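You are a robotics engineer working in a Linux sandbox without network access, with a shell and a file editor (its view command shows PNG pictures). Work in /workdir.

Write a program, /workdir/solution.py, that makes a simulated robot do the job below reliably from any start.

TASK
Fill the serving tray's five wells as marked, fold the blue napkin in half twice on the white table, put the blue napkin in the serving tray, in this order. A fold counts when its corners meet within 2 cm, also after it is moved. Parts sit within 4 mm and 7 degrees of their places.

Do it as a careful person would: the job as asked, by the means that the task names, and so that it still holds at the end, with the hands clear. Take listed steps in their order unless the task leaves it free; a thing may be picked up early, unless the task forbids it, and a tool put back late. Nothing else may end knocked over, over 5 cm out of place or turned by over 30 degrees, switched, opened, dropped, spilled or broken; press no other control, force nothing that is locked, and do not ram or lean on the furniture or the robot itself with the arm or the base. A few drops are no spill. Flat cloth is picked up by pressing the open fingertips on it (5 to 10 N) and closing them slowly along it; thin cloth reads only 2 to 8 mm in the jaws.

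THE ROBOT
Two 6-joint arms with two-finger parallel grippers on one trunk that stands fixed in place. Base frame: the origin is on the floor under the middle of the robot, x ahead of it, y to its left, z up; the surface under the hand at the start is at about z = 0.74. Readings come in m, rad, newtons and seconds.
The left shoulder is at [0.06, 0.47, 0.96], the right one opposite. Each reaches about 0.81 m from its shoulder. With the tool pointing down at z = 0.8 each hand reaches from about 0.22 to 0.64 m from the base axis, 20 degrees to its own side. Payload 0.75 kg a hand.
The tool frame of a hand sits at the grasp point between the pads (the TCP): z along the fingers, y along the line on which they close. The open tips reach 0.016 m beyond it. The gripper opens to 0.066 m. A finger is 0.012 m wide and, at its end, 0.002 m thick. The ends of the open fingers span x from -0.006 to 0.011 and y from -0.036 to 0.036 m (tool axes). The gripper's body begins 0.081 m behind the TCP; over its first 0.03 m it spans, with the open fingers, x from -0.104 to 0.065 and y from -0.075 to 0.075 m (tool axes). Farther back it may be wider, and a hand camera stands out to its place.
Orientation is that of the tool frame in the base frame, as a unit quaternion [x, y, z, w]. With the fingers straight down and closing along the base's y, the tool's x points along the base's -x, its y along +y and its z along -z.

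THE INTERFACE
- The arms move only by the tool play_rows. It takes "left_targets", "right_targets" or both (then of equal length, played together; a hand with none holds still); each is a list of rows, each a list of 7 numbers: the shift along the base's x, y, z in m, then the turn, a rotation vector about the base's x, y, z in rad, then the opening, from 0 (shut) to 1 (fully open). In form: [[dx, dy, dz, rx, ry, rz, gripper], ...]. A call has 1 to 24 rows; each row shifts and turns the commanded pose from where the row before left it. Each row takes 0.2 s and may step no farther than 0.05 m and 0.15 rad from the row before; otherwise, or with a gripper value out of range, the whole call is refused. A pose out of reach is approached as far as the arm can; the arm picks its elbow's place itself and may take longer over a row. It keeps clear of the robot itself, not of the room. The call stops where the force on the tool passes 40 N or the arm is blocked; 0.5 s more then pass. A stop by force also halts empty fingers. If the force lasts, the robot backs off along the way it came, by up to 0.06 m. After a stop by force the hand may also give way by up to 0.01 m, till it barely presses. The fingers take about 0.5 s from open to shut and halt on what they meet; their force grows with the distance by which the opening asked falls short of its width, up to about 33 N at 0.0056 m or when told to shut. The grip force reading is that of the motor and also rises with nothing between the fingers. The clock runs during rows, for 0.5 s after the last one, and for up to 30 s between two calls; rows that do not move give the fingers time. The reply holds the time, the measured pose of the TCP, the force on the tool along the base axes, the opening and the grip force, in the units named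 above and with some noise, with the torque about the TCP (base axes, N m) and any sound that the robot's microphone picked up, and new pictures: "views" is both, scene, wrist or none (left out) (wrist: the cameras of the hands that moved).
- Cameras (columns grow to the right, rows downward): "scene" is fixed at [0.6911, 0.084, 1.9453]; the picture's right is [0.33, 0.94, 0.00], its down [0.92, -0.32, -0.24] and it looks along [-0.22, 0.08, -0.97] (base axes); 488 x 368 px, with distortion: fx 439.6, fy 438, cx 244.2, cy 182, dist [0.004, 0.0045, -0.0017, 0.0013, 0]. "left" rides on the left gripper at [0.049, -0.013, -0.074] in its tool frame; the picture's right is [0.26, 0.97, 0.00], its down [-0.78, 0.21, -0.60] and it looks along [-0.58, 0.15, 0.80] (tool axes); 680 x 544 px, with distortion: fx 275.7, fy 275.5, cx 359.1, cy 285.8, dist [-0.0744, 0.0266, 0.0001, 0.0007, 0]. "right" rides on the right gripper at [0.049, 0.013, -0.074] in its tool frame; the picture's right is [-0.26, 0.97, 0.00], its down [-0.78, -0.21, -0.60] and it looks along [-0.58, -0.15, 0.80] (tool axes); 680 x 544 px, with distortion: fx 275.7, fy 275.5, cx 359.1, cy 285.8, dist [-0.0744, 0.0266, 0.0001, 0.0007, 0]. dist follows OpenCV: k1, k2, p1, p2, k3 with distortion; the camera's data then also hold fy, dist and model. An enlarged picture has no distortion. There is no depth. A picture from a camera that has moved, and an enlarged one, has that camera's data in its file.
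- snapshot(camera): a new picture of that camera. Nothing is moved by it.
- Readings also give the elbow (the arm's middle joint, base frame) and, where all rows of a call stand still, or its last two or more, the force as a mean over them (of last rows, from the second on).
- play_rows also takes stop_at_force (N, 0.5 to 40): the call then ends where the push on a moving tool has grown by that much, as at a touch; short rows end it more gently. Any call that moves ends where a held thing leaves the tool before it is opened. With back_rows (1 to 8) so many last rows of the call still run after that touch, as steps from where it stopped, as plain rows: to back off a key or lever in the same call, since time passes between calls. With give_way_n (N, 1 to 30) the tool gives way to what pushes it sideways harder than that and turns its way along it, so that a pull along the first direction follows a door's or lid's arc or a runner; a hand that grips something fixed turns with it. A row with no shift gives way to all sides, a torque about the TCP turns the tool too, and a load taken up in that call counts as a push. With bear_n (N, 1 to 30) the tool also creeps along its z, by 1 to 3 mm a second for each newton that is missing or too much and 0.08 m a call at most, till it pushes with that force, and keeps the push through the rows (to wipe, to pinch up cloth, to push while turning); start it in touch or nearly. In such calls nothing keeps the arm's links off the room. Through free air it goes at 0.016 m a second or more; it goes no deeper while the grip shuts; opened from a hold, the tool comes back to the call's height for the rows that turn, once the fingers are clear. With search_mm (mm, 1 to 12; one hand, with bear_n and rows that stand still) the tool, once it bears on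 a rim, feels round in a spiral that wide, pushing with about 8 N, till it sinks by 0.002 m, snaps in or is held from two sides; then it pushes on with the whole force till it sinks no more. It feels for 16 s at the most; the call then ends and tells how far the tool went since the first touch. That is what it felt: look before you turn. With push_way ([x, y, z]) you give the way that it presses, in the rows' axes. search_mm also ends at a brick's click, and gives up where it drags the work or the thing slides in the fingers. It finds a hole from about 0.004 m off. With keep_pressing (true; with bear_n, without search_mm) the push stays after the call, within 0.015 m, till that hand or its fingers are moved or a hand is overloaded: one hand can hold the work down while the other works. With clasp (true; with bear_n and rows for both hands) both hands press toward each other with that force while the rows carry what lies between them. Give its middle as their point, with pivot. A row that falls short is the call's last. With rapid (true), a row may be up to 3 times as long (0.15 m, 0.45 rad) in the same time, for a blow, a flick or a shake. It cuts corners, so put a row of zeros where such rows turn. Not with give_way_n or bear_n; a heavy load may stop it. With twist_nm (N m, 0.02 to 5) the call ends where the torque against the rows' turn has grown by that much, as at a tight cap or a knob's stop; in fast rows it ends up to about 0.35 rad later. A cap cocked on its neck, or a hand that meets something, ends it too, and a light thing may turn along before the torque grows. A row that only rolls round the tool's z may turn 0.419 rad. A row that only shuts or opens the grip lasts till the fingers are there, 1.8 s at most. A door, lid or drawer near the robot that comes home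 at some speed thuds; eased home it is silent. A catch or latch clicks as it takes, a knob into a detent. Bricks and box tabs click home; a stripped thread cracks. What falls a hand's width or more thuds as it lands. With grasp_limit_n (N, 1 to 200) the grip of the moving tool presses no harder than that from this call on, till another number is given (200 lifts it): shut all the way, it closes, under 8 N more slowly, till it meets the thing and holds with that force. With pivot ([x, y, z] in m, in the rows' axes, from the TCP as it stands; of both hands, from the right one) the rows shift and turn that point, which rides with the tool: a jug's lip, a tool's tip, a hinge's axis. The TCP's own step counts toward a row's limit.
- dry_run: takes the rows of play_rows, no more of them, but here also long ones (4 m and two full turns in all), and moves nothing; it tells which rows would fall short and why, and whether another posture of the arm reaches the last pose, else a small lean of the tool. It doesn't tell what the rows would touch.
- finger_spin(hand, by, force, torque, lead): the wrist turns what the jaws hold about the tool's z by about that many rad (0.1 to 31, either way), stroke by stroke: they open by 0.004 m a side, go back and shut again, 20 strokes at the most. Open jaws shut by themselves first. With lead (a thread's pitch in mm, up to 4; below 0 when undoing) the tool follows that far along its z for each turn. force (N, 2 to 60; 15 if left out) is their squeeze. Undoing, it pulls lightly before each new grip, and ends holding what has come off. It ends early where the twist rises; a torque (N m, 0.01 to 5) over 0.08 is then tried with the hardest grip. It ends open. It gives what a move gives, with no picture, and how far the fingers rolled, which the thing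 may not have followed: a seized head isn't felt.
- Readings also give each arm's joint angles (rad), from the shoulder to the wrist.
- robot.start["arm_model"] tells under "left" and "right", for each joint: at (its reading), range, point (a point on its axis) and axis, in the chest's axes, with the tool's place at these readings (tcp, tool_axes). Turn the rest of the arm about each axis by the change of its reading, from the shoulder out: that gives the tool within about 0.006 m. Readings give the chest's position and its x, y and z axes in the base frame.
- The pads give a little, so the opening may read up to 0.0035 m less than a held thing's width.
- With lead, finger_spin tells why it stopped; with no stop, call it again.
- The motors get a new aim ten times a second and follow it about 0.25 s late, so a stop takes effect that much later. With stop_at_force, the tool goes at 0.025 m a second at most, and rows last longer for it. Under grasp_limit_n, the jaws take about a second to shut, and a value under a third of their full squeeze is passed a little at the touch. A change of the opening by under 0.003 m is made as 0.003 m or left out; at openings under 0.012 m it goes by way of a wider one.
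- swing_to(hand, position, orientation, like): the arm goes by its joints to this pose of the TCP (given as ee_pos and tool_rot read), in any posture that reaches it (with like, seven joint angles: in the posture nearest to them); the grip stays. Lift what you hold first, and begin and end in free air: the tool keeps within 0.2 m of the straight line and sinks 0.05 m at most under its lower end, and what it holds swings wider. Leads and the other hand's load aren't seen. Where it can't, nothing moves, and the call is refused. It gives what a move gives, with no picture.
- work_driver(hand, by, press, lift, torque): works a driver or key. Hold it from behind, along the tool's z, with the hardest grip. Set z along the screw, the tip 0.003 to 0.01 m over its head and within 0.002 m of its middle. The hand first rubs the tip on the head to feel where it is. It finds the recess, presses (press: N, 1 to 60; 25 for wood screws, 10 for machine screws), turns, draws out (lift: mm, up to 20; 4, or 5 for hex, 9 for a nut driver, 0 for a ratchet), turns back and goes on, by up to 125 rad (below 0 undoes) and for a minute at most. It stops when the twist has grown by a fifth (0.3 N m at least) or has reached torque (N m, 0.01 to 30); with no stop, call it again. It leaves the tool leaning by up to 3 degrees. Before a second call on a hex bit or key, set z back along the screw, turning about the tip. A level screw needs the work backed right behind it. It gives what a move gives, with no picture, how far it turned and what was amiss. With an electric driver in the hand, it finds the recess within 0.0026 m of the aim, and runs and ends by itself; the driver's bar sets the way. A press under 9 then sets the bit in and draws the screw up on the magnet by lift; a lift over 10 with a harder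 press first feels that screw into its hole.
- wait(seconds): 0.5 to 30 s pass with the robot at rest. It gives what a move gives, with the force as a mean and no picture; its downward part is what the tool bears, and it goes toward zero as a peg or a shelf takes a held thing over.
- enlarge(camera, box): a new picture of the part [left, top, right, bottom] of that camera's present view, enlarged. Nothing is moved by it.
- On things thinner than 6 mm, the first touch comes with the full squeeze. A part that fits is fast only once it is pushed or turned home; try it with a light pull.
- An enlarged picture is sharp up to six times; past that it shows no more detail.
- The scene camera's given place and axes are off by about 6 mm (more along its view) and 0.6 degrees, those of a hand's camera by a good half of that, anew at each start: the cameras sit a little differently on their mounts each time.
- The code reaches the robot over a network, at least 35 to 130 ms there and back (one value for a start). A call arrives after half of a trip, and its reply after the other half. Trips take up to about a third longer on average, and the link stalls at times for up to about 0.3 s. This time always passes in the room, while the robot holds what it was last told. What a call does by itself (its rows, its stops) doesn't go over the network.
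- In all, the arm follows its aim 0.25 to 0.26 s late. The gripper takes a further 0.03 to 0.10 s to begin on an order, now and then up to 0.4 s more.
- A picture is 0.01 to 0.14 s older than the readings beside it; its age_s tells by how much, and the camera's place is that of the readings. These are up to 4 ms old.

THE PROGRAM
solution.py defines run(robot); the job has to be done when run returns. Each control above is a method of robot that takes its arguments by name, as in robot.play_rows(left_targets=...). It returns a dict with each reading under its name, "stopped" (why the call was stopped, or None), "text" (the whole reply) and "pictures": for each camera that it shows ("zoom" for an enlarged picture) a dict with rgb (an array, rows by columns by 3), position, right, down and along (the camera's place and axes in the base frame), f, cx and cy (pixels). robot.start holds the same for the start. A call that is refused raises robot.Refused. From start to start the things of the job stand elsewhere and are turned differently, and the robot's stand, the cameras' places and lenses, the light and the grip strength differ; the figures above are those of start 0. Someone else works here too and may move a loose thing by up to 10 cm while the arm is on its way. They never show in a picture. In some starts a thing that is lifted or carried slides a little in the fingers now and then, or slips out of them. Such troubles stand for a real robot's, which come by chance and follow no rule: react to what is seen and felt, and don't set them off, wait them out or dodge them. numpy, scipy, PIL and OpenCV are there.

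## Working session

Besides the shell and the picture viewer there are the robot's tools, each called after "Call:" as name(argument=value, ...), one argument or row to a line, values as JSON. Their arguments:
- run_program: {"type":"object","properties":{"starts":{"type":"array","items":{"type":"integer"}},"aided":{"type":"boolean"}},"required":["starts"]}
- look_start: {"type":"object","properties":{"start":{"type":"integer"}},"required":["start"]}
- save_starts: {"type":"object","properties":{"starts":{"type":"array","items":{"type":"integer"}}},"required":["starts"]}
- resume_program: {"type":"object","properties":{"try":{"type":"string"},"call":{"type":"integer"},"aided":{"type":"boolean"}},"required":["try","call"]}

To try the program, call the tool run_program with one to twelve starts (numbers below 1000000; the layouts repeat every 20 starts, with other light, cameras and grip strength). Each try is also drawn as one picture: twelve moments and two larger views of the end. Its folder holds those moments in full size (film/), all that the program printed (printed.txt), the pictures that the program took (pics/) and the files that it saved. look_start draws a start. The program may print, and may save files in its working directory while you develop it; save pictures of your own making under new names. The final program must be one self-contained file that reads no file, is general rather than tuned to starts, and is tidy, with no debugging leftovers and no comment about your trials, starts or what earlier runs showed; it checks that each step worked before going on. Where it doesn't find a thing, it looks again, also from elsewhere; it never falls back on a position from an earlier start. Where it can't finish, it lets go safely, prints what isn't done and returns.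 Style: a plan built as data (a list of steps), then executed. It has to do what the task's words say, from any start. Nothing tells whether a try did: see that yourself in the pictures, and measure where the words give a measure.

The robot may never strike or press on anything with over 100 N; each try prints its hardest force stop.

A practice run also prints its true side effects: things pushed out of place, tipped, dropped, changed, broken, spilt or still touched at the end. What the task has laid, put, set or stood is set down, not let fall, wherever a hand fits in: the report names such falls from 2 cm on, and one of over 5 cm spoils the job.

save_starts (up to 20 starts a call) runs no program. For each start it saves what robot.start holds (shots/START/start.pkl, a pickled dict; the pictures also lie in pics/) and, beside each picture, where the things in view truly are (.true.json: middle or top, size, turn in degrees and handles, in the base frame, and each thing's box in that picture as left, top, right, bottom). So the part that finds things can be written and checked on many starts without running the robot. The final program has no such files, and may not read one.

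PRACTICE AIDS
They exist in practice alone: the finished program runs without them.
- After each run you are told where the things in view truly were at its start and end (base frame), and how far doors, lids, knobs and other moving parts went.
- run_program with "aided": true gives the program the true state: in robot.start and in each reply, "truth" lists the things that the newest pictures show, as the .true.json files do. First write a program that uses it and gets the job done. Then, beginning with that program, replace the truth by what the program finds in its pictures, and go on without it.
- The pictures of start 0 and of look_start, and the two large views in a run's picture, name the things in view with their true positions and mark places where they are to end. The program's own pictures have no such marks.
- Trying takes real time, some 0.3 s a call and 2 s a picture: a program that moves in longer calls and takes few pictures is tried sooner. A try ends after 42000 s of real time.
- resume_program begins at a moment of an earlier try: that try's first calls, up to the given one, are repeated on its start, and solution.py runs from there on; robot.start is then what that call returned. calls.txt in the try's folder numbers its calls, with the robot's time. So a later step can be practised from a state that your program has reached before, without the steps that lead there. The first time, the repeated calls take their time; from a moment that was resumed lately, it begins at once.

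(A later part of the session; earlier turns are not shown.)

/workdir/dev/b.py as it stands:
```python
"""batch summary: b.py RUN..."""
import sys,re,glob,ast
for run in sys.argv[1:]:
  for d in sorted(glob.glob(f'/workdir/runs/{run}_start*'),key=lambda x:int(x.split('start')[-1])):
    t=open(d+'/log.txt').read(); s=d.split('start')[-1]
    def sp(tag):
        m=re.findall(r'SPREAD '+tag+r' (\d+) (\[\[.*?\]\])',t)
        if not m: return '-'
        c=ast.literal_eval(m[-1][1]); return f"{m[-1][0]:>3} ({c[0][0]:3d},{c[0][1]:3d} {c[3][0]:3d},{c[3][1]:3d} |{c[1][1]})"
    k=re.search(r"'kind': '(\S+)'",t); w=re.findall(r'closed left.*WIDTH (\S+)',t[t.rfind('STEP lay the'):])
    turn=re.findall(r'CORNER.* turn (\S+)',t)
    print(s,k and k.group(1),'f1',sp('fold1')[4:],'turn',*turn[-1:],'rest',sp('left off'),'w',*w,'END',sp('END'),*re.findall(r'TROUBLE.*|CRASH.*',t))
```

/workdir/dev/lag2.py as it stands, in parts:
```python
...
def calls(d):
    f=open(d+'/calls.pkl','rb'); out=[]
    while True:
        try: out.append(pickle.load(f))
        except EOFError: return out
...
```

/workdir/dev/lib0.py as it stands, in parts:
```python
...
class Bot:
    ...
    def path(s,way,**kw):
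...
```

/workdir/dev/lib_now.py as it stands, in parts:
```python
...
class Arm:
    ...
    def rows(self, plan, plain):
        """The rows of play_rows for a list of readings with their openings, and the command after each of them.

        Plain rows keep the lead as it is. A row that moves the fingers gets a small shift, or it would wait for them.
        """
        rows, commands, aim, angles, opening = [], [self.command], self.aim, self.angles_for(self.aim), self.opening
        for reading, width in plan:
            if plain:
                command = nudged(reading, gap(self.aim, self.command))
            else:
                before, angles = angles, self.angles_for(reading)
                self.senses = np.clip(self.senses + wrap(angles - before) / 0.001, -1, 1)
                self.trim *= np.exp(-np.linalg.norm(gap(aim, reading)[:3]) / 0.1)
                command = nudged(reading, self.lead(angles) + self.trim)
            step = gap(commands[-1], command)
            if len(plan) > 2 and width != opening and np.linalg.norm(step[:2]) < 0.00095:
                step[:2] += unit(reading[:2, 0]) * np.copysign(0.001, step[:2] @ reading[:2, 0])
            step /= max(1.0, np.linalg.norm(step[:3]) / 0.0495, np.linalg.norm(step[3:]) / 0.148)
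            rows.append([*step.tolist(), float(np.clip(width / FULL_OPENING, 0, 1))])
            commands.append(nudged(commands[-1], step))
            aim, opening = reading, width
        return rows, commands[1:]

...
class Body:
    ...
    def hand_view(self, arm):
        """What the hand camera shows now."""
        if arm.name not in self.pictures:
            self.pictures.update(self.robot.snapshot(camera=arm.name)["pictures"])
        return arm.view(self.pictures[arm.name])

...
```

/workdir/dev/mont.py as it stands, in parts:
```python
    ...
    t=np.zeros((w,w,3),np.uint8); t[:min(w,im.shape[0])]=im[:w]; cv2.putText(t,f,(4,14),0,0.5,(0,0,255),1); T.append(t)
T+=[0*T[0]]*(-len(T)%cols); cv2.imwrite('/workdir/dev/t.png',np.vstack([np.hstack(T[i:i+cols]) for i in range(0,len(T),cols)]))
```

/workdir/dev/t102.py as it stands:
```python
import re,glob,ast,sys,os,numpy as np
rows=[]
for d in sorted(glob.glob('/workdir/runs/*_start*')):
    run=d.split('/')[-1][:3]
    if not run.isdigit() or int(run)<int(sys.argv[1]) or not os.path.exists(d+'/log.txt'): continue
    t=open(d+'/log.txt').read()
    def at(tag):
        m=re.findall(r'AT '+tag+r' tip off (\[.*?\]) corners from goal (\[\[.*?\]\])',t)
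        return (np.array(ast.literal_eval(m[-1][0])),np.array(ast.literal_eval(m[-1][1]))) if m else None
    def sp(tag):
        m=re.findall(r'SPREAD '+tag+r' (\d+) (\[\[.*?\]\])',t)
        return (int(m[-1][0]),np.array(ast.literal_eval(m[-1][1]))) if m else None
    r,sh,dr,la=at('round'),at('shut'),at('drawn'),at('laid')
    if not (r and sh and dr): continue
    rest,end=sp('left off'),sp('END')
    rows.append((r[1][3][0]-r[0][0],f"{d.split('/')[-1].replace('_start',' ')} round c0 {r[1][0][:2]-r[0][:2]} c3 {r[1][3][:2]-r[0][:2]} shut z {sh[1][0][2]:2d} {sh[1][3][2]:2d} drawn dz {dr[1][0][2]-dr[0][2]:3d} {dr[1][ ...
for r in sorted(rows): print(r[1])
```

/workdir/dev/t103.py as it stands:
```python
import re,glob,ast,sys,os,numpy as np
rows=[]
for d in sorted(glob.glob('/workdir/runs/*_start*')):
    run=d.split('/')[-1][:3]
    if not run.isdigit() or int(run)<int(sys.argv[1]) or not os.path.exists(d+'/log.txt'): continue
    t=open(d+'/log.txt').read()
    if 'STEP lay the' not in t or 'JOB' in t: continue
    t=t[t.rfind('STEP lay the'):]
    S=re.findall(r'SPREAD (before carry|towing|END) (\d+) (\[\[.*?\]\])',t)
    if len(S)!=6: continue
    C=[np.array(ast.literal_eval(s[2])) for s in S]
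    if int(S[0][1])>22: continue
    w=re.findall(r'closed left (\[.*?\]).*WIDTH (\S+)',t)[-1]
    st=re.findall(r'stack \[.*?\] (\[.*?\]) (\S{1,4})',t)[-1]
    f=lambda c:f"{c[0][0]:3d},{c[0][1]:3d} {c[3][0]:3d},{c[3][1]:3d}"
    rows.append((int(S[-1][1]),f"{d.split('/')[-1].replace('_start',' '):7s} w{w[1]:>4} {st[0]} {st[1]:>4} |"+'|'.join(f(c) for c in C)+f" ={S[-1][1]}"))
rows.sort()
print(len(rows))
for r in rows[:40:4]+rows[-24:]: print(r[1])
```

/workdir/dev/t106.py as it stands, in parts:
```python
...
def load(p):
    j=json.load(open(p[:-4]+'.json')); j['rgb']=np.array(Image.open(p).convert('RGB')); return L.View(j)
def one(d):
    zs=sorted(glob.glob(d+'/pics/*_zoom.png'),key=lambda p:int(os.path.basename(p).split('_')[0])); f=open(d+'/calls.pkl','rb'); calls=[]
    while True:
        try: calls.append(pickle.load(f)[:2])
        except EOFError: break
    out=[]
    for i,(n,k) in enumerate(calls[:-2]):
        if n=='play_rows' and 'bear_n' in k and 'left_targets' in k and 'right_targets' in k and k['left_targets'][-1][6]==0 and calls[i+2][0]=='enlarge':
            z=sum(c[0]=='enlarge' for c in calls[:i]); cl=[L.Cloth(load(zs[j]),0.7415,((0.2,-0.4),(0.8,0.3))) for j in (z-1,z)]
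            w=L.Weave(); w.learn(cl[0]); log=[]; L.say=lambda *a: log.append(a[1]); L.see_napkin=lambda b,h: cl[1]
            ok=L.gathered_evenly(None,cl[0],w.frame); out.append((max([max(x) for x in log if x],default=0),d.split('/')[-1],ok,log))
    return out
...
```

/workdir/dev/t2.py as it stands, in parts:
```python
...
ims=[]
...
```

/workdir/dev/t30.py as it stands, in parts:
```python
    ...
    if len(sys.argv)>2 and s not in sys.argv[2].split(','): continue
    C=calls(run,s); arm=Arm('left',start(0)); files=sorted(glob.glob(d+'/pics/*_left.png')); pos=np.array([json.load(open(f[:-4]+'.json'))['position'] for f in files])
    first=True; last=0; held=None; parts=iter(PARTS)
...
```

Call:
run_program(
  starts=[280,281,282,283,284,285,286,288,289,290,291,297],
  aided=true,
)

```text
start 280: the program ran to its end; ended at 310 s after 160 calls; force stops 0; side effects: none; picture: runs/071_start280/film.png
truly, at the start (base frame, m): serving tray middle [0.568, 0.34, 0.756], turned 86.0 degrees; juice glass middle [0.585, 0.424, 0.786], turned 86.0 degrees; green dip pot middle [0.676, 0.372, 0.769], turned 86.0 degrees; yellow butter pot middle [0.668, 0.272, 0.767], turned 86.0 degrees; white salt shaker middle [0.571, 0.245, 0.773], turned 86.0 degrees; black pepper shaker middle [0.578, 0.329, 0.773], turned 86.0 degrees; blue napkin middle [0.445, -0.02, 0.74], its own corners [[0.261, 0.169, 0.741], [0.259, -0.194, 0.741], [0.62, -0.203, 0.741], [0.622, 0.161, 0.741]], 100% lying open; white table top [0.52, 0.13, 0.74], turned -90.0 degrees; serving tray top [0.61, 0.337, 0.746], turned 86.0 degrees
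truly, at the end (base frame, m): serving tray middle [0.569, 0.34, 0.756], turned 85.0 degrees; juice glass middle [0.431, 0.239, 0.798], turned 61.0 degrees; green dip pot middle [0.438, 0.307, 0.781], turned 52.0 degrees; yellow butter pot middle [0.443, 0.371, 0.779], turned 123.0 degrees; white salt shaker middle [0.449, 0.424, 0.785], turned 99.0 degrees; black pepper shaker middle [0.452, 0.471, 0.785], turned 94.0 degrees; blue napkin middle [0.611, 0.328, 0.75], its own corners [[0.699, 0.241, 0.748], [0.695, 0.239, 0.747], [0.695, 0.24, 0.748], [0.689, 0.241, 0.749]], 26% lying open; white table top [0.52, 0.13, 0.74], turned -90.0 degrees; serving tray top [0.611, 0.337, 0.746], turned 85.0 degrees; yellow screw cap middle [0.28, -0.493, 0.757], turned 0.0 degrees; blue screw cap middle [0.28, -0.558, 0.757], turned 0.0 degrees; red screw cap middle [0.28, -0.428, 0.757], turned 0.0 degrees; green screw cap middle [0.28, -0.623, 0.757], turned 0.0 degrees; white dripper middle [0.355, -0.501, 0.76], turned 0.0 degrees; white dripper middle [0.355, -0.549, 0.76], turned 0.0 degrees; white dripper middle [0.355, -0.453, 0.76], turned 0.0 degrees

start 281: the program ran to its end; ended at 394 s after 206 calls; force stops 0; side effects: none; picture: runs/071_start281/film.png
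truly, at the start (base frame, m): serving tray middle [0.503, 0.396, 0.756], turned -98.0 degrees; juice glass middle [0.481, 0.313, 0.786], turned -98.0 degrees; green dip pot middle [0.393, 0.371, 0.769], turned -98.0 degrees; yellow butter pot middle [0.407, 0.47, 0.767], turned -98.0 degrees; white salt shaker middle [0.506, 0.492, 0.773], turned -98.0 degrees; black pepper shaker middle [0.494, 0.407, 0.773], turned -98.0 degrees; blue napkin middle [0.485, -0.081, 0.74], its own corners [[0.329, 0.131, 0.741], [0.28, -0.227, 0.741], [0.633, -0.286, 0.741], [0.685, 0.074, 0.741]], 100% lying open; white table top [0.52, 0.13, 0.74], turned -90.0 degrees; serving tray top [0.462, 0.402, 0.746], turned -98.0 degrees
truly, at the end (base frame, m): serving tray middle [0.503, 0.396, 0.756], turned -98.0 degrees; juice glass middle [0.644, 0.49, 0.798], turned -88.0 degrees; green dip pot middle [0.637, 0.42, 0.781], turned 141.0 degrees; yellow butter pot middle [0.628, 0.359, 0.779], turned -111.0 degrees; white salt shaker middle [0.619, 0.305, 0.785], turned -111.0 degrees; black pepper shaker middle [0.613, 0.259, 0.785], turned -120.0 degrees; blue napkin middle [0.462, 0.395, 0.75], its own corners [[0.53, 0.294, 0.748], [0.531, 0.295, 0.747], [0.533, 0.295, 0.748], [0.52, 0.295, 0.749]], 26% lying open; white table top [0.52, 0.13, 0.74], turned -90.0 degrees; serving tray top [0.462, 0.402, 0.746], turned -98.0 degrees; yellow screw cap middle [0.28, -0.493, 0.757], turned 0.0 degrees; blue screw cap middle [0.28, -0.558, 0.757], turned 0.0 degrees; red screw cap middle [0.28, -0.428, 0.757], turned 0.0 degrees; white dripper middle [0.355, -0.501, 0.76], turned 0.0 degrees; white dripper middle [0.355, -0.549, 0.76], turned 0.0 degrees; white dripper middle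 [0.355, -0.453, 0.76], turned 0.0 degrees; green screw cap middle [0.28, -0.623, 0.757], turned 0.0 degrees
Trying again: the dip pot is caught on the rim.

start 282: the program ran to its end; ended at 469 s after 273 calls; force stops 1, the hardest at 40 N; side effects: none; picture: runs/071_start282/film.png
truly, at the start (base frame, m): serving tray middle [0.565, 0.343, 0.756], turned -88.0 degrees; juice glass middle [0.557, 0.258, 0.786], turned -88.0 degrees; green dip pot middle [0.461, 0.3, 0.769], turned -88.0 degrees; yellow butter pot middle [0.458, 0.4, 0.767], turned -88.0 degrees; white salt shaker middle [0.552, 0.438, 0.773], turned -88.0 degrees; black pepper shaker middle [0.554, 0.353, 0.773], turned -88.0 degrees; blue napkin middle [0.442, -0.074, 0.74], its own corners [[0.27, 0.125, 0.741], [0.247, -0.237, 0.741], [0.606, -0.266, 0.741], [0.628, 0.096, 0.741]], 100% lying open; white table top [0.52, 0.13, 0.74], turned -90.0 degrees; serving tray top [0.523, 0.342, 0.746], turned -88.0 degrees
truly, at the end (base frame, m): serving tray middle [0.565, 0.343, 0.756], turned -88.0 degrees; juice glass middle [0.69, 0.458, 0.798], turned -62.0 degrees; green dip pot middle [0.692, 0.39, 0.781], turned -69.0 degrees; yellow butter pot middle [0.693, 0.327, 0.779], turned 46.0 degrees; white salt shaker middle [0.694, 0.275, 0.785], turned -101.0 degrees; black pepper shaker middle [0.696, 0.227, 0.785], turned -107.0 degrees; blue napkin middle [0.522, 0.325, 0.75], its own corners [[0.624, 0.258, 0.747], [0.611, 0.247, 0.747], [0.611, 0.245, 0.748], [0.607, 0.235, 0.748]], 27% lying open; white table top [0.52, 0.13, 0.74], turned -90.0 degrees; serving tray top [0.524, 0.342, 0.746], turned -88.0 degrees; yellow screw cap middle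 [0.28, -0.493, 0.757], turned 0.0 degrees; blue screw cap middle [0.28, -0.558, 0.757], turned 0.0 degrees; red screw cap middle [0.28, -0.428, 0.757], turned 0.0 degrees; white dripper middle [0.355, -0.501, 0.76], turned 0.0 degrees; white dripper middle [0.355, -0.453, 0.76], turned 0.0 degrees; white dripper middle [0.355, -0.549, 0.76], turned 0.0 degrees; green screw cap middle [0.28, -0.623, 0.757], turned 0.0 degrees
Trying again: the pepper shaker is caught on the rim.
Trying again: the pepper shaker is caught on the rim.
Trying again: the juice glass is caught on the rim.

start 283: the program ran to its end; ended at 424 s after 231 calls; force stops 0; side effects: none; picture: runs/071_start283/film.png
truly, at the start (base frame, m): serving tray middle [0.558, 0.372, 0.756], turned -77.0 degrees; juice glass middle [0.567, 0.287, 0.786], turned -77.0 degrees; green dip pot middle [0.464, 0.31, 0.769], turned -77.0 degrees; yellow butter pot middle [0.442, 0.408, 0.767], turned -77.0 degrees; white salt shaker middle [0.527, 0.463, 0.773], turned -77.0 degrees; black pepper shaker middle [0.546, 0.38, 0.773], turned -77.0 degrees; blue napkin middle [0.495, -0.02, 0.74], its own corners [[0.311, 0.169, 0.741], [0.309, -0.194, 0.741], [0.67, -0.203, 0.741], [0.672, 0.161, 0.741]], 100% lying open; white table top [0.57, 0.13, 0.74], turned -90.0 degrees; serving tray top [0.517, 0.363, 0.746], turned -77.0 degrees
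truly, at the end (base frame, m): serving tray middle [0.558, 0.372, 0.756], turned -77.0 degrees; juice glass middle [0.659, 0.51, 0.798], turned -54.0 degrees; green dip pot middle [0.672, 0.442, 0.781], turned 58.0 degrees; yellow butter pot middle [0.687, 0.382, 0.779], turned 43.0 degrees; white salt shaker middle [0.698, 0.329, 0.785], turned -107.0 degrees; black pepper shaker middle [0.709, 0.282, 0.785], turned -94.0 degrees; blue napkin middle [0.509, 0.362, 0.749], its own corners [[0.619, 0.293, 0.747], [0.611, 0.3, 0.747], [0.609, 0.3, 0.748], [0.605, 0.289, 0.748]], 26% lying open; white table top [0.57, 0.13, 0.74], turned -90.0 degrees; serving tray top [0.517, 0.363, 0.746], turned -77.0 degrees; yellow screw cap middle [0.33, -0.493, 0.757], turned 0.0 degrees; blue screw cap middle [0.33, -0.558, 0.757], turned 0.0 degrees; red screw cap middle [0.33, -0.428, 0.757], turned 0.0 degrees; green screw cap middle [0.33, -0.623, 0.757], turned 0.0 degrees; white dripper middle [0.405, -0.501, 0.76], turned 0.0 degrees; white dripper middle [0.405, -0.549, 0.76], turned 0.0 degrees; dripper stand middle [0.405, -0.525, 0.748], turned -90.0 degrees
Trying again: the dip pot or the tray has moved.
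Trying again: the pepper shaker is caught on the rim.

start 284: the program ran to its end; ended at 326 s after 177 calls; force stops 0; side effects: none; picture: runs/071_start284/film.png
truly, at the start (base frame, m): serving tray middle [0.465, 0.354, 0.756], turned -94.0 degrees; juice glass middle [0.45, 0.27, 0.786], turned -94.0 degrees; green dip pot middle [0.358, 0.321, 0.769], turned -94.0 degrees; yellow butter pot middle [0.364, 0.421, 0.767], turned -94.0 degrees; white salt shaker middle [0.461, 0.45, 0.773], turned -94.0 degrees; black pepper shaker middle [0.456, 0.365, 0.773], turned -94.0 degrees; blue napkin middle [0.477, -0.009, 0.74], its own corners [[0.269, 0.152, 0.741], [0.318, -0.206, 0.741], [0.675, -0.165, 0.741], [0.626, 0.194, 0.741]], 100% lying open; white table top [0.57, 0.13, 0.74], turned -90.0 degrees; serving tray top [0.424, 0.357, 0.746], turned -94.0 degrees
truly, at the end (base frame, m): serving tray middle [0.465, 0.354, 0.756], turned -94.0 degrees; juice glass middle [0.599, 0.458, 0.798], turned -68.0 degrees; green dip pot middle [0.597, 0.389, 0.781], turned -94.0 degrees; yellow butter pot middle [0.593, 0.326, 0.779], turned -93.0 degrees; white salt shaker middle [0.588, 0.273, 0.785], turned -106.0 degrees; black pepper shaker middle [0.586, 0.225, 0.785], turned -115.0 degrees; blue napkin middle [0.416, 0.348, 0.75], its own corners [[0.499, 0.254, 0.747], [0.49, 0.251, 0.747], [0.491, 0.252, 0.747], [0.486, 0.252, 0.748]], 26% lying open; white table top [0.57, 0.13, 0.74], turned -90.0 degrees; serving tray top [0.424, 0.357, 0.746], turned -94.0 degrees; yellow screw cap middle [0.33, -0.493, 0.757], turned 0.0 degrees; blue screw cap middle [0.33, -0.558, 0.757], turned 0.0 degrees; red screw cap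 middle [0.33, -0.428, 0.757], turned 0.0 degrees; green screw cap middle [0.33, -0.623, 0.757], turned 0.0 degrees; white dripper middle [0.405, -0.501, 0.76], turned 0.0 degrees; white dripper middle [0.405, -0.453, 0.76], turned 0.0 degrees; white dripper middle [0.405, -0.549, 0.76], turned 0.0 degrees

start 285: the program ran to its end; ended at 282 s after 154 calls; force stops 0; side effects: none; picture: runs/071_start285/film.png
truly, at the start (base frame, m): serving tray middle [0.476, 0.392, 0.756], turned 81.0 degrees; juice glass middle [0.499, 0.475, 0.786], turned 81.0 degrees; green dip pot middle [0.586, 0.416, 0.769], turned 81.0 degrees; yellow butter pot middle [0.57, 0.317, 0.767], turned 81.0 degrees; white salt shaker middle [0.471, 0.297, 0.773], turned 81.0 degrees; black pepper shaker middle [0.484, 0.381, 0.773], turned 81.0 degrees; blue napkin middle [0.479, -0.053, 0.74], its own corners [[0.296, 0.136, 0.741], [0.293, -0.227, 0.741], [0.653, -0.236, 0.741], [0.656, 0.127, 0.741]], 100% lying open; white table top [0.57, 0.13, 0.74], turned -90.0 degrees; serving tray top [0.517, 0.386, 0.746], turned 81.0 degrees
truly, at the end (base frame, m): serving tray middle [0.476, 0.393, 0.756], turned 81.0 degrees; juice glass middle [0.331, 0.303, 0.798], turned 46.0 degrees; green dip pot middle [0.344, 0.371, 0.781], turned 44.0 degrees; yellow butter pot middle [0.353, 0.434, 0.779], turned 92.0 degrees; white salt shaker middle [0.362, 0.487, 0.785], turned 106.0 degrees; black pepper shaker middle [0.368, 0.532, 0.785], turned 105.0 degrees; blue napkin middle [0.504, 0.371, 0.751], its own corners [[0.57, 0.267, 0.749], [0.571, 0.276, 0.747], [0.57, 0.273, 0.747], [0.558, 0.26, 0.747]], 26% lying open; white table top [0.57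, 0.13, 0.74], turned -90.0 degrees; serving tray top [0.517, 0.387, 0.746], turned 81.0 degrees; yellow screw cap middle [0.33, -0.493, 0.757], turned 0.0 degrees; blue screw cap middle [0.33, -0.558, 0.757], turned 0.0 degrees; red screw cap middle [0.33, -0.428, 0.757], turned 0.0 degrees; green screw cap middle [0.33, -0.623, 0.757], turned 0.0 degrees; white dripper middle [0.405, -0.501, 0.76], turned 0.0 degrees; white dripper middle [0.405, -0.549, 0.76], turned 0.0 degrees; dripper stand middle [0.405, -0.525, 0.748], turned -90.0 degrees

start 286: the program ran to its end; ended at 328 s after 180 calls; force stops 0; side effects: none; picture: runs/071_start286/film.png
truly, at the start (base frame, m): serving tray middle [0.495, 0.377, 0.756], turned -93.0 degrees; juice glass middle [0.481, 0.293, 0.786], turned -93.0 degrees; green dip pot middle [0.388, 0.342, 0.769], turned -93.0 degrees; yellow butter pot middle [0.392, 0.442, 0.767], turned -93.0 degrees; white salt shaker middle [0.489, 0.472, 0.773], turned -93.0 degrees; black pepper shaker middle [0.485, 0.387, 0.773], turned -93.0 degrees; blue napkin middle [0.468, 0.057, 0.741], its own corners [[0.271, 0.231, 0.741], [0.298, -0.131, 0.741], [0.656, -0.11, 0.741], [0.628, 0.22, 0.777]], 100% lying open; white table top [0.52, 0.18, 0.74], turned -90.0 degrees; serving tray top [0.453, 0.379, 0.746], turned -93.0 degrees
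truly, at the end (base frame, m): serving tray middle [0.495, 0.377, 0.756], turned -93.0 degrees; juice glass middle [0.628, 0.482, 0.798], turned -69.0 degrees; green dip pot middle [0.623, 0.414, 0.781], turned -93.0 degrees; yellow butter pot middle [0.622, 0.35, 0.779], turned -118.0 degrees; white salt shaker middle [0.619, 0.297, 0.785], turned -91.0 degrees; black pepper shaker middle [0.617, 0.251, 0.785], turned -115.0 degrees; blue napkin middle [0.453, 0.374, 0.75], its own corners [[0.541, 0.287, 0.747], [0.537, 0.285, 0.747], [0.536, 0.284, 0.747], [0.529, 0.287, 0.748]], 27% lying open; white table top [0.52, 0.18, 0.74], turned -90.0 degrees; serving tray top [0.453, 0.379, 0.746], turned -93.0 degrees; blue screw cap middle [0.28, -0.508, 0.757], turned 0.0 degrees; yellow screw cap middle [0.28, -0.443, 0.757], turned 0.0 degrees; green screw cap middle [0.28, -0.573, 0.757], turned 0.0 degrees; white dripper middle [0.355, -0.499, 0.76], turned 0.0 degrees; red screw cap middle [0.28, -0.378, 0.757], turned 0.0 degrees; white dripper middle [0.355, -0.451, 0.76], turned 0.0 degrees; white dripper middle [0.355, -0.547, 0.76], turned 0.0 degrees

start 288: the program ran to its end; ended at 281 s after 154 calls; force stops 0; side effects: none; picture: runs/071_start288/film.png
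truly, at the start (base frame, m): serving tray middle [0.453, 0.354, 0.756], turned -94.0 degrees; juice glass middle [0.437, 0.27, 0.786], turned -94.0 degrees; green dip pot middle [0.346, 0.321, 0.769], turned -94.0 degrees; yellow butter pot middle [0.352, 0.421, 0.767], turned -94.0 degrees; white salt shaker middle [0.449, 0.45, 0.773], turned -94.0 degrees; black pepper shaker middle [0.444, 0.365, 0.773], turned -94.0 degrees; blue napkin middle [0.424, -0.084, 0.74], its own corners [[0.265, 0.126, 0.741], [0.219, -0.234, 0.741], [0.575, -0.287, 0.741], [0.621, 0.074, 0.741]], 100% lying open; white table top [0.52, 0.08, 0.74], turned -90.0 degrees; serving tray top [0.412, 0.357, 0.746], turned -94.0 degrees
truly, at the end (base frame, m): serving tray middle [0.453, 0.354, 0.756], turned -94.0 degrees; juice glass middle [0.587, 0.457, 0.798], turned -69.0 degrees; green dip pot middle [0.583, 0.388, 0.781], turned -93.0 degrees; yellow butter pot middle [0.58, 0.326, 0.779], turned -94.0 degrees; white salt shaker middle [0.575, 0.273, 0.785], turned -105.0 degrees; black pepper shaker middle [0.572, 0.226, 0.785], turned -94.0 degrees; blue napkin middle [0.407, 0.35, 0.75], its own corners [[0.49, 0.257, 0.748], [0.482, 0.257, 0.747], [0.483, 0.256, 0.748], [0.476, 0.254, 0.749]], 26% lying open; white table top [0.52, 0.08, 0.74], turned -90.0 degrees; serving tray top [0.412, 0.357, 0.746], turned -94.0 degrees; red screw cap middle [0.28, -0.478, 0.757], turned 0.0 degrees; yellow screw cap middle [0.28, -0.543, 0.757], turned 0.0 degrees; white dripper middle [0.355, -0.503, 0.76], turned 0.0 degrees; blue screw cap middle [0.28, -0.608, 0.757], turned 0.0 degrees; white dripper middle [0.355, -0.551, 0.76], turned 0.0 degrees; white dripper middle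 [0.355, -0.599, 0.76], turned 0.0 degrees; dripper stand middle [0.355, -0.575, 0.748], turned -90.0 degrees

start 289: the program ran to its end; ended at 306 s after 171 calls; force stops 0; side effects: none; picture: runs/071_start289/film.png
truly, at the start (base frame, m): serving tray middle [0.446, 0.347, 0.756], turned -91.0 degrees; juice glass middle [0.434, 0.262, 0.786], turned -91.0 degrees; green dip pot middle [0.34, 0.309, 0.769], turned -91.0 degrees; yellow butter pot middle [0.342, 0.409, 0.767], turned -91.0 degrees; white salt shaker middle [0.438, 0.442, 0.773], turned -91.0 degrees; black pepper shaker middle [0.436, 0.357, 0.773], turned -91.0 degrees; blue napkin middle [0.462, -0.107, 0.74], its own corners [[0.293, 0.095, 0.741], [0.264, -0.267, 0.741], [0.623, -0.302, 0.741], [0.651, 0.06, 0.741]], 100% lying open; white table top [0.52, 0.08, 0.74], turned -90.0 degrees; serving tray top [0.405, 0.348, 0.746], turned -91.0 degrees
truly, at the end (base frame, m): serving tray middle [0.446, 0.347, 0.756], turned -91.0 degrees; juice glass middle [0.575, 0.455, 0.798], turned -67.0 degrees; green dip pot middle [0.575, 0.387, 0.781], turned -126.0 degrees; yellow butter pot middle [0.574, 0.323, 0.779], turned -89.0 degrees; white salt shaker middle [0.572, 0.271, 0.785], turned -103.0 degrees; black pepper shaker middle [0.57, 0.224, 0.785], turned -90.0 degrees; blue napkin middle [0.392, 0.35, 0.749], its own corners [[0.474, 0.251, 0.747], [0.469, 0.26, 0.747], [0.468, 0.26, 0.747], [0.462, 0.252, 0.747]], 25% lying open; white table top [0.52, 0.08, 0.74], turned -90.0 degrees; serving tray top [0.405, 0.348, 0.746], turned -91.0 degrees; red screw cap middle [0.28, -0.478, 0.757], turned 0.0 degrees; yellow screw cap middle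 [0.28, -0.543, 0.757], turned 0.0 degrees; white dripper middle [0.355, -0.503, 0.76], turned 0.0 degrees; blue screw cap middle [0.28, -0.608, 0.757], turned 0.0 degrees; white dripper middle [0.355, -0.551, 0.76], turned 0.0 degrees; white dripper middle [0.355, -0.599, 0.76], turned 0.0 degrees; dripper stand middle [0.355, -0.575, 0.748], turned -90.0 degrees

start 290: the program ran to its end; ended at 452 s after 250 calls; force stops 0; side effects: none; picture: runs/071_start290/film.png
truly, at the start (base frame, m): serving tray middle [0.608, 0.373, 0.756], turned -12.0 degrees; juice glass middle [0.69, 0.347, 0.786], turned -12.0 degrees; green dip pot middle [0.627, 0.263, 0.769], turned -12.0 degrees; yellow butter pot middle [0.529, 0.283, 0.767], turned -12.0 degrees; white salt shaker middle [0.513, 0.383, 0.773], turned -12.0 degrees; black pepper shaker middle [0.597, 0.366, 0.773], turned -12.0 degrees; blue napkin middle [0.506, -0.069, 0.74], its own corners [[0.336, 0.132, 0.741], [0.309, -0.229, 0.741], [0.667, -0.263, 0.741], [0.695, 0.099, 0.741]], 100% lying open; white table top [0.57, 0.13, 0.74], turned -90.0 degrees; serving tray top [0.6, 0.333, 0.746], turned -12.0 degrees
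truly, at the end (base frame, m): serving tray middle [0.606, 0.372, 0.756], turned -11.0 degrees; juice glass middle [0.52, 0.52, 0.798], turned -1.0 degrees; green dip pot middle [0.588, 0.506, 0.781], turned -12.0 degrees; yellow butter pot middle [0.65, 0.494, 0.779], turned 61.0 degrees; white salt shaker middle [0.702, 0.482, 0.785], turned 29.0 degrees; black pepper shaker middle [0.748, 0.475, 0.785], turned -23.0 degrees; blue napkin middle [0.59, 0.326, 0.749], its own corners [[0.658, 0.223, 0.749], [0.658, 0.225, 0.747], [0.656, 0.224, 0.747], [0.651, 0.225, 0.748]], 26% lying open; white table top [0.57, 0.13, 0.74], turned -90.0 degrees; serving tray top [0.598, 0.332, 0.746], turned -11.0 degrees; yellow screw cap middle [0.33, -0.493, 0.757], turned 0.0 degrees; blue screw cap middle [0.33, -0.558, 0.757], turned 0.0 degrees; red screw cap middle [0.33, -0.428, 0.757], turned 0.0 degrees; green screw cap middle [0.33, -0.623, 0.757], turned 0.0 degrees; white dripper middle [0.405, -0.501, 0.76], turned 0.0 degrees; white dripper middle [0.405, -0.453, 0.76], turned 0.0 degrees; white dripper middle [0.405, -0.549, 0.76], turned 0.0 degrees
Trying again: the dip pot or the tray has moved.
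Trying again: the pepper shaker is caught on the rim.
Trying again: the pepper shaker is caught on the rim.

start 291: the program ran to its end; ended at 281 s after 151 calls; force stops 0; side effects: none; picture: runs/071_start291/film.png
truly, at the start (base frame, m): serving tray middle [0.527, 0.384, 0.756], turned 85.0 degrees; juice glass middle [0.544, 0.468, 0.786], turned 85.0 degrees; green dip pot middle [0.635, 0.415, 0.769], turned 85.0 degrees; yellow butter pot middle [0.627, 0.316, 0.767], turned 85.0 degrees; white salt shaker middle [0.529, 0.289, 0.773], turned 85.0 degrees; black pepper shaker middle [0.536, 0.373, 0.773], turned 85.0 degrees; blue napkin middle [0.467, -0.003, 0.74], its own corners [[0.259, 0.158, 0.741], [0.308, -0.202, 0.741], [0.665, -0.159, 0.741], [0.616, 0.201, 0.741]], 100% lying open; white table top [0.52, 0.18, 0.74], turned -90.0 degrees; serving tray top [0.569, 0.381, 0.746], turned 85.0 degrees
truly, at the end (base frame, m): serving tray middle [0.527, 0.384, 0.756], turned 85.0 degrees; juice glass middle [0.389, 0.283, 0.798], turned 49.0 degrees; green dip pot middle [0.395, 0.352, 0.781], turned 61.0 degrees; yellow butter pot middle [0.402, 0.415, 0.779], turned 100.0 degrees; white salt shaker middle [0.408, 0.468, 0.785], turned 108.0 degrees; black pepper shaker middle [0.411, 0.514, 0.785], turned 110.0 degrees; blue napkin middle [0.568, 0.372, 0.749], its own corners [[0.667, 0.292, 0.747], [0.649, 0.286, 0.747], [0.647, 0.284, 0.747], [0.644, 0.276, 0.748]], 27% lying open; white table top [0.52, 0.18, 0.74], turned -90.0 degrees; serving tray top [0.569, 0.381, 0.746], turned 85.0 degrees; blue screw cap middle [0.28, -0.508, 0.757], turned 0.0 degrees; yellow screw cap middle [0.28, -0.443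, 0.757], turned 0.0 degrees; green screw cap middle [0.28, -0.573, 0.757], turned 0.0 degrees; white dripper middle [0.355, -0.499, 0.76], turned 0.0 degrees; red screw cap middle [0.28, -0.378, 0.757], turned 0.0 degrees; white dripper middle [0.355, -0.451, 0.76], turned 0.0 degrees; white dripper middle [0.355, -0.547, 0.76], turned 0.0 degrees

start 297: the program ran to its end; ended at 331 s after 170 calls; force stops 0; side effects: none; picture: runs/071_start297/film.png
truly, at the start (base frame, m): serving tray middle [0.561, 0.351, 0.756], turned 78.0 degrees; juice glass middle [0.588, 0.432, 0.786], turned 78.0 degrees; green dip pot middle [0.672, 0.369, 0.769], turned 78.0 degrees; yellow butter pot middle [0.652, 0.271, 0.767], turned 78.0 degrees; white salt shaker middle [0.552, 0.256, 0.773], turned 78.0 degrees; black pepper shaker middle [0.569, 0.339, 0.773], turned 78.0 degrees; blue napkin middle [0.495, -0.02, 0.74], its own corners [[0.311, 0.169, 0.741], [0.309, -0.194, 0.741], [0.67, -0.203, 0.741], [0.672, 0.161, 0.741]], 100% lying open; white table top [0.57, 0.13, 0.74], turned -90.0 degrees; serving tray top [0.602, 0.343, 0.746], turned 78.0 degrees
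truly, at the end (base frame, m): serving tray middle [0.561, 0.351, 0.756], turned 78.0 degrees; juice glass middle [0.415, 0.267, 0.798], turned 53.0 degrees; green dip pot middle [0.426, 0.334, 0.781], turned 44.0 degrees; yellow butter pot middle [0.439, 0.396, 0.779], turned 93.0 degrees; white salt shaker middle [0.451, 0.449, 0.785], turned 103.0 degrees; black pepper shaker middle [0.461, 0.494, 0.785], turned 103.0 degrees; blue napkin middle [0.603, 0.342, 0.749], its own corners [[0.682, 0.243, 0.747], [0.669, 0.242, 0.747], [0.667, 0.242, 0.748], [0.656, 0.233, 0.748]], 27% lying open; white table top [0.57, 0.13, 0.74], turned -90.0 degrees; serving tray top [0.602, 0.343, 0.746], turned 78.0 degrees; yellow screw cap middle [0.33, -0.493, 0.757], turned 0.0 degrees; blue screw cap middle [0.33, -0.558, 0.757], turned 0.0 degrees; red screw cap middle [0.33, -0.428, 0.757], turned 0.0 degrees; green screw cap middle [0.33, -0.623, 0.757], turned 0.0 degrees; white dripper middle [0.405, -0.501, 0.76], turned 0.0 degrees; white dripper middle [0.405, -0.549, 0.76], turned 0.0 degrees; dripper stand middle [0.405, -0.525, 0.748], turned -90.0 degrees
```

```bash
cd /workdir && cp dev/solution_069.py solution.py; python3 dev/b.py 071; python3 dev/t102.py 71
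```

```text
280 dy3 f1 (  5,364 -13,363 |2) turn rest  12 (  7, -8  -6, -9 |1) w 10.8 END  10 (  4,  2  -6,  2 |-1)
281 dy6 f1 (  2,368  -7,365 |2) turn rest  18 ( -1,-12  -9,-14 |2) w 11.2 END  13 ( -2, -1 -12,  0 |0)
282 dy3 f1 (  5,368  -8,365 |2) turn rest  12 (  5, -8  -4,-11 |1) w 8.7 END  29 ( 13, 12  -4,-11 |1)
283 dy6 f1 (  6,366 -15,363 |2) turn rest  27 (  7,-23  -5,-25 |1) w 4.3 END  15 (  9, -7  -5,-11 |0)
284 dy3 f1 (  3,369 -10,364 |3) turn rest  15 (  5,-10  -4,-11 |3) w 10.9 END  13 (  9,  2  -5,  1 |-1)
285 dy6 f1 (  1,370  -8,364 |2) turn rest  21 (  1,-11  -9,-16 |2) w 4.1 END  21 ( -1, -8 -13,-15 |2)
286 dy3 f1 (  0,367 -13,361 |2) turn rest  17 (  5,-10  -6,-14 |2) w 10.6 END  12 (  5,  3  -8,  3 |1)
288 dy3 f1 (  2,367 -10,363 |1) turn rest  14 (  6,-10  -4,-10 |2) w 9.6 END  14 (  8,  0  -7, -2 |1)
289 dy6 f1 (  1,367  -9,364 |2) turn rest  28 (  4,-25  -6,-26 |1) w 3.7 END  12 (  5, -9  -7, -8 |0)
290 dy3 f1 (  0,369  -7,364 |3) turn rest  12 (  0,-10  -5, -9 |2) w 9.9 END   7 (  1, -2  -6,  1 |1)
291 dy6 f1 (  9,367 -14,366 |0) turn rest  16 ( 12, -9  -3,-11 |1) w 9.2 END  28 ( 19,  7  -4, -9 |1)
297 dy6 f1 (  3,366  -8,362 |2) turn rest  23 (  4,-20  -5,-21 |1) w 3.4 END  28 ( 14,  1 -12, -9 |0)
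071 283 round c0 [49 27] c3 [31 24] shut z 19 23 drawn dz  12  17 laid z 32 rest 27 [-23 -25] END 15
071 280 round c0 [47 25] c3 [33 24] shut z 17 21 drawn dz   9  18 laid z 19 rest 12 [-8 -9] END 10
071 281 round c0 [42 28] c3 [34 24] shut z 18 23 drawn dz   9  16 laid z 28 rest 18 [-12 -14] END 13
071 282 round c0 [46 27] c3 [34 23] shut z 16 20 drawn dz   9  16 laid z 27 rest 12 [ -8 -11] END 29
071 288 round c0 [44 28] c3 [34 24] shut z 20 21 drawn dz  11  17 laid z 23 rest 14 [-10 -10] END 14
071 290 round c0 [40 31] c3 [34 26] shut z 25 24 drawn dz  14  18 laid z 25 rest 12 [-10  -9] END 7
071 291 round c0 [52 22] c3 [34 21] shut z 12 21 drawn dz   7  16 laid z 22 rest 16 [ -9 -11] END 28
071 289 round c0 [44 28] c3 [35 24] shut z 22 23 drawn dz   9  16 laid z 22 rest 28 [-25 -26] END 12
071 284 round c0 [47 29] c3 [36 24] shut z 19 23 drawn dz  10  15 laid z 28 rest 15 [-10 -11] END 13
071 285 round c0 [46 31] c3 [37 26] shut z 21 24 drawn dz   9  16 laid z 26 rest 21 [-11 -16] END 21
071 286 round c0 [47 29] c3 [37 24] shut z 19 23 drawn dz   7  15 laid z 17 rest 17 [-10 -14] END 12
071 297 round c0 [46 29] c3 [37 24] shut z 20 20 drawn dz   7  15 laid z 22 rest 23 [-20 -21] END 28
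```

```bash
cd /workdir && python3 dev/t103.py 71; cat > dev/nipv.py <<'E'
"""wrist pictures at the spine nip: nipv.py RUN_START..."""
import sys,glob,os,pickle,cv2,numpy as np
rows=[]
for a in sys.argv[1:]:
    d='/workdir/runs/'+a.replace('_','_start',1); f=open(d+'/calls.pkl','rb'); calls=[]
    while True:
        try: calls.append(pickle.load(f))
        except EOFError: break
    i=max(i for i,(n,k,r) in enumerate(calls) if n=='play_rows' and 'bear_n' in k and 'left_targets' in k and k['left_targets'][-1][6]==0)
    def has(n,k): return (n=='play_rows' and (k.get('views')=='both' or k.get('views')=='wrist') and 'left_targets' in k) or (n=='snapshot' and k['camera']=='left')
    fs=sorted(glob.glob(d+'/pics/*_left.png'),key=lambda p:int(os.path.basename(p).split('_')[0])); after=sum(has(n,k) for n,k,r in calls[i+1:])
    j=len(fs)-1-after; ims=[]
    for p in (fs[j-1],fs[j],fs[j+1]):
        im=cv2.imread(p)[150:450,170:570]; im=cv2.LUT(im,((np.arange(256)/255)**0.7*255).astype('uint8')); cv2.putText(im,a+' '+os.path.basename(p)[:3],(4,20),0,0.6,(0,255,255),2); ims.append(im)
    rows.append(np.hstack(ims))
cv2.imwrite('/workdir/dev/t.png',np.vstack(rows))
E
python3 dev/nipv.py 071_280 071_290 071_282 071_291
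```

```text
8
071 290 w 9.9 [187, 181] 2.43 |  1,-10  -5, -9| -1, -7  -6, -4| -1, -7  -7, -5|  2, -1  -5, -1|  1, -1  -6,  1|  1, -2  -6,  1 =7
071 284 w10.9 [189, 181] 7.95 |  6,-10  -3,-12|  7, -6  -2,-10|  6, -4  -3, -7|  8, -2  -6, -3|  9,  4  -5,  2|  9,  2  -5,  1 =13
071 290 w 9.9 [187, 181] 2.43 |  1,-10  -5, -9| -1, -7  -6, -4| -1, -7  -7, -5|  2, -1  -5, -1|  1, -1  -6,  1|  1, -2  -6,  1 =7
071 280 w10.8 [186, 178] 5.47 |  8, -8  -5,-10|  5, -8  -6, -4|  6, -6  -5, -3|  5, -5  -7, -4|  4,  2  -6,  2|  4,  2  -6,  2 =10
071 286 w10.6 [188, 183] 15.4 |  6,-10  -4,-15|  5, -8  -6,-11|  5, -9  -7,-10|  5,  0  -8, -2|  5,  3  -8,  3|  5,  3  -8,  3 =12
071 281 w11.2 [191, 183] 16.4 |  1,-12  -7,-15|  0,-10  -8,-12| -2, -9 -10,-10| -3, -4 -12, -2| -2, -1 -12, -1| -2, -1 -12,  0 =13
071 284 w10.9 [189, 181] 7.95 |  6,-10  -3,-12|  7, -6  -2,-10|  6, -4  -3, -7|  8, -2  -6, -3|  9,  4  -5,  2|  9,  2  -5,  1 =13
071 288 w 9.6 [188, 182] 3.57 |  6,-10  -4,-11|  7, -5  -1,-10|  8, -3  -3, -8|  8,  3  -6, -2|  8,  0  -7, -2|  8,  0  -7, -2 =14
071 285 w 4.1 [184, 185] 3.97 |  1,-11  -8,-17| -1,-12 -10,-16| -2,-11 -11,-15| -2,-12 -12,-17| -1, -7 -13,-15| -1, -8 -13,-15 =21
071 291 w 9.2 [191, 183] 3.24 | 13, -8  -3,-11| 16, -7  -6,-10| 15, -6  -6, -9| 15, -6  -4,-11| 18,  8  -4, -8| 19,  7  -4, -9 =28
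```

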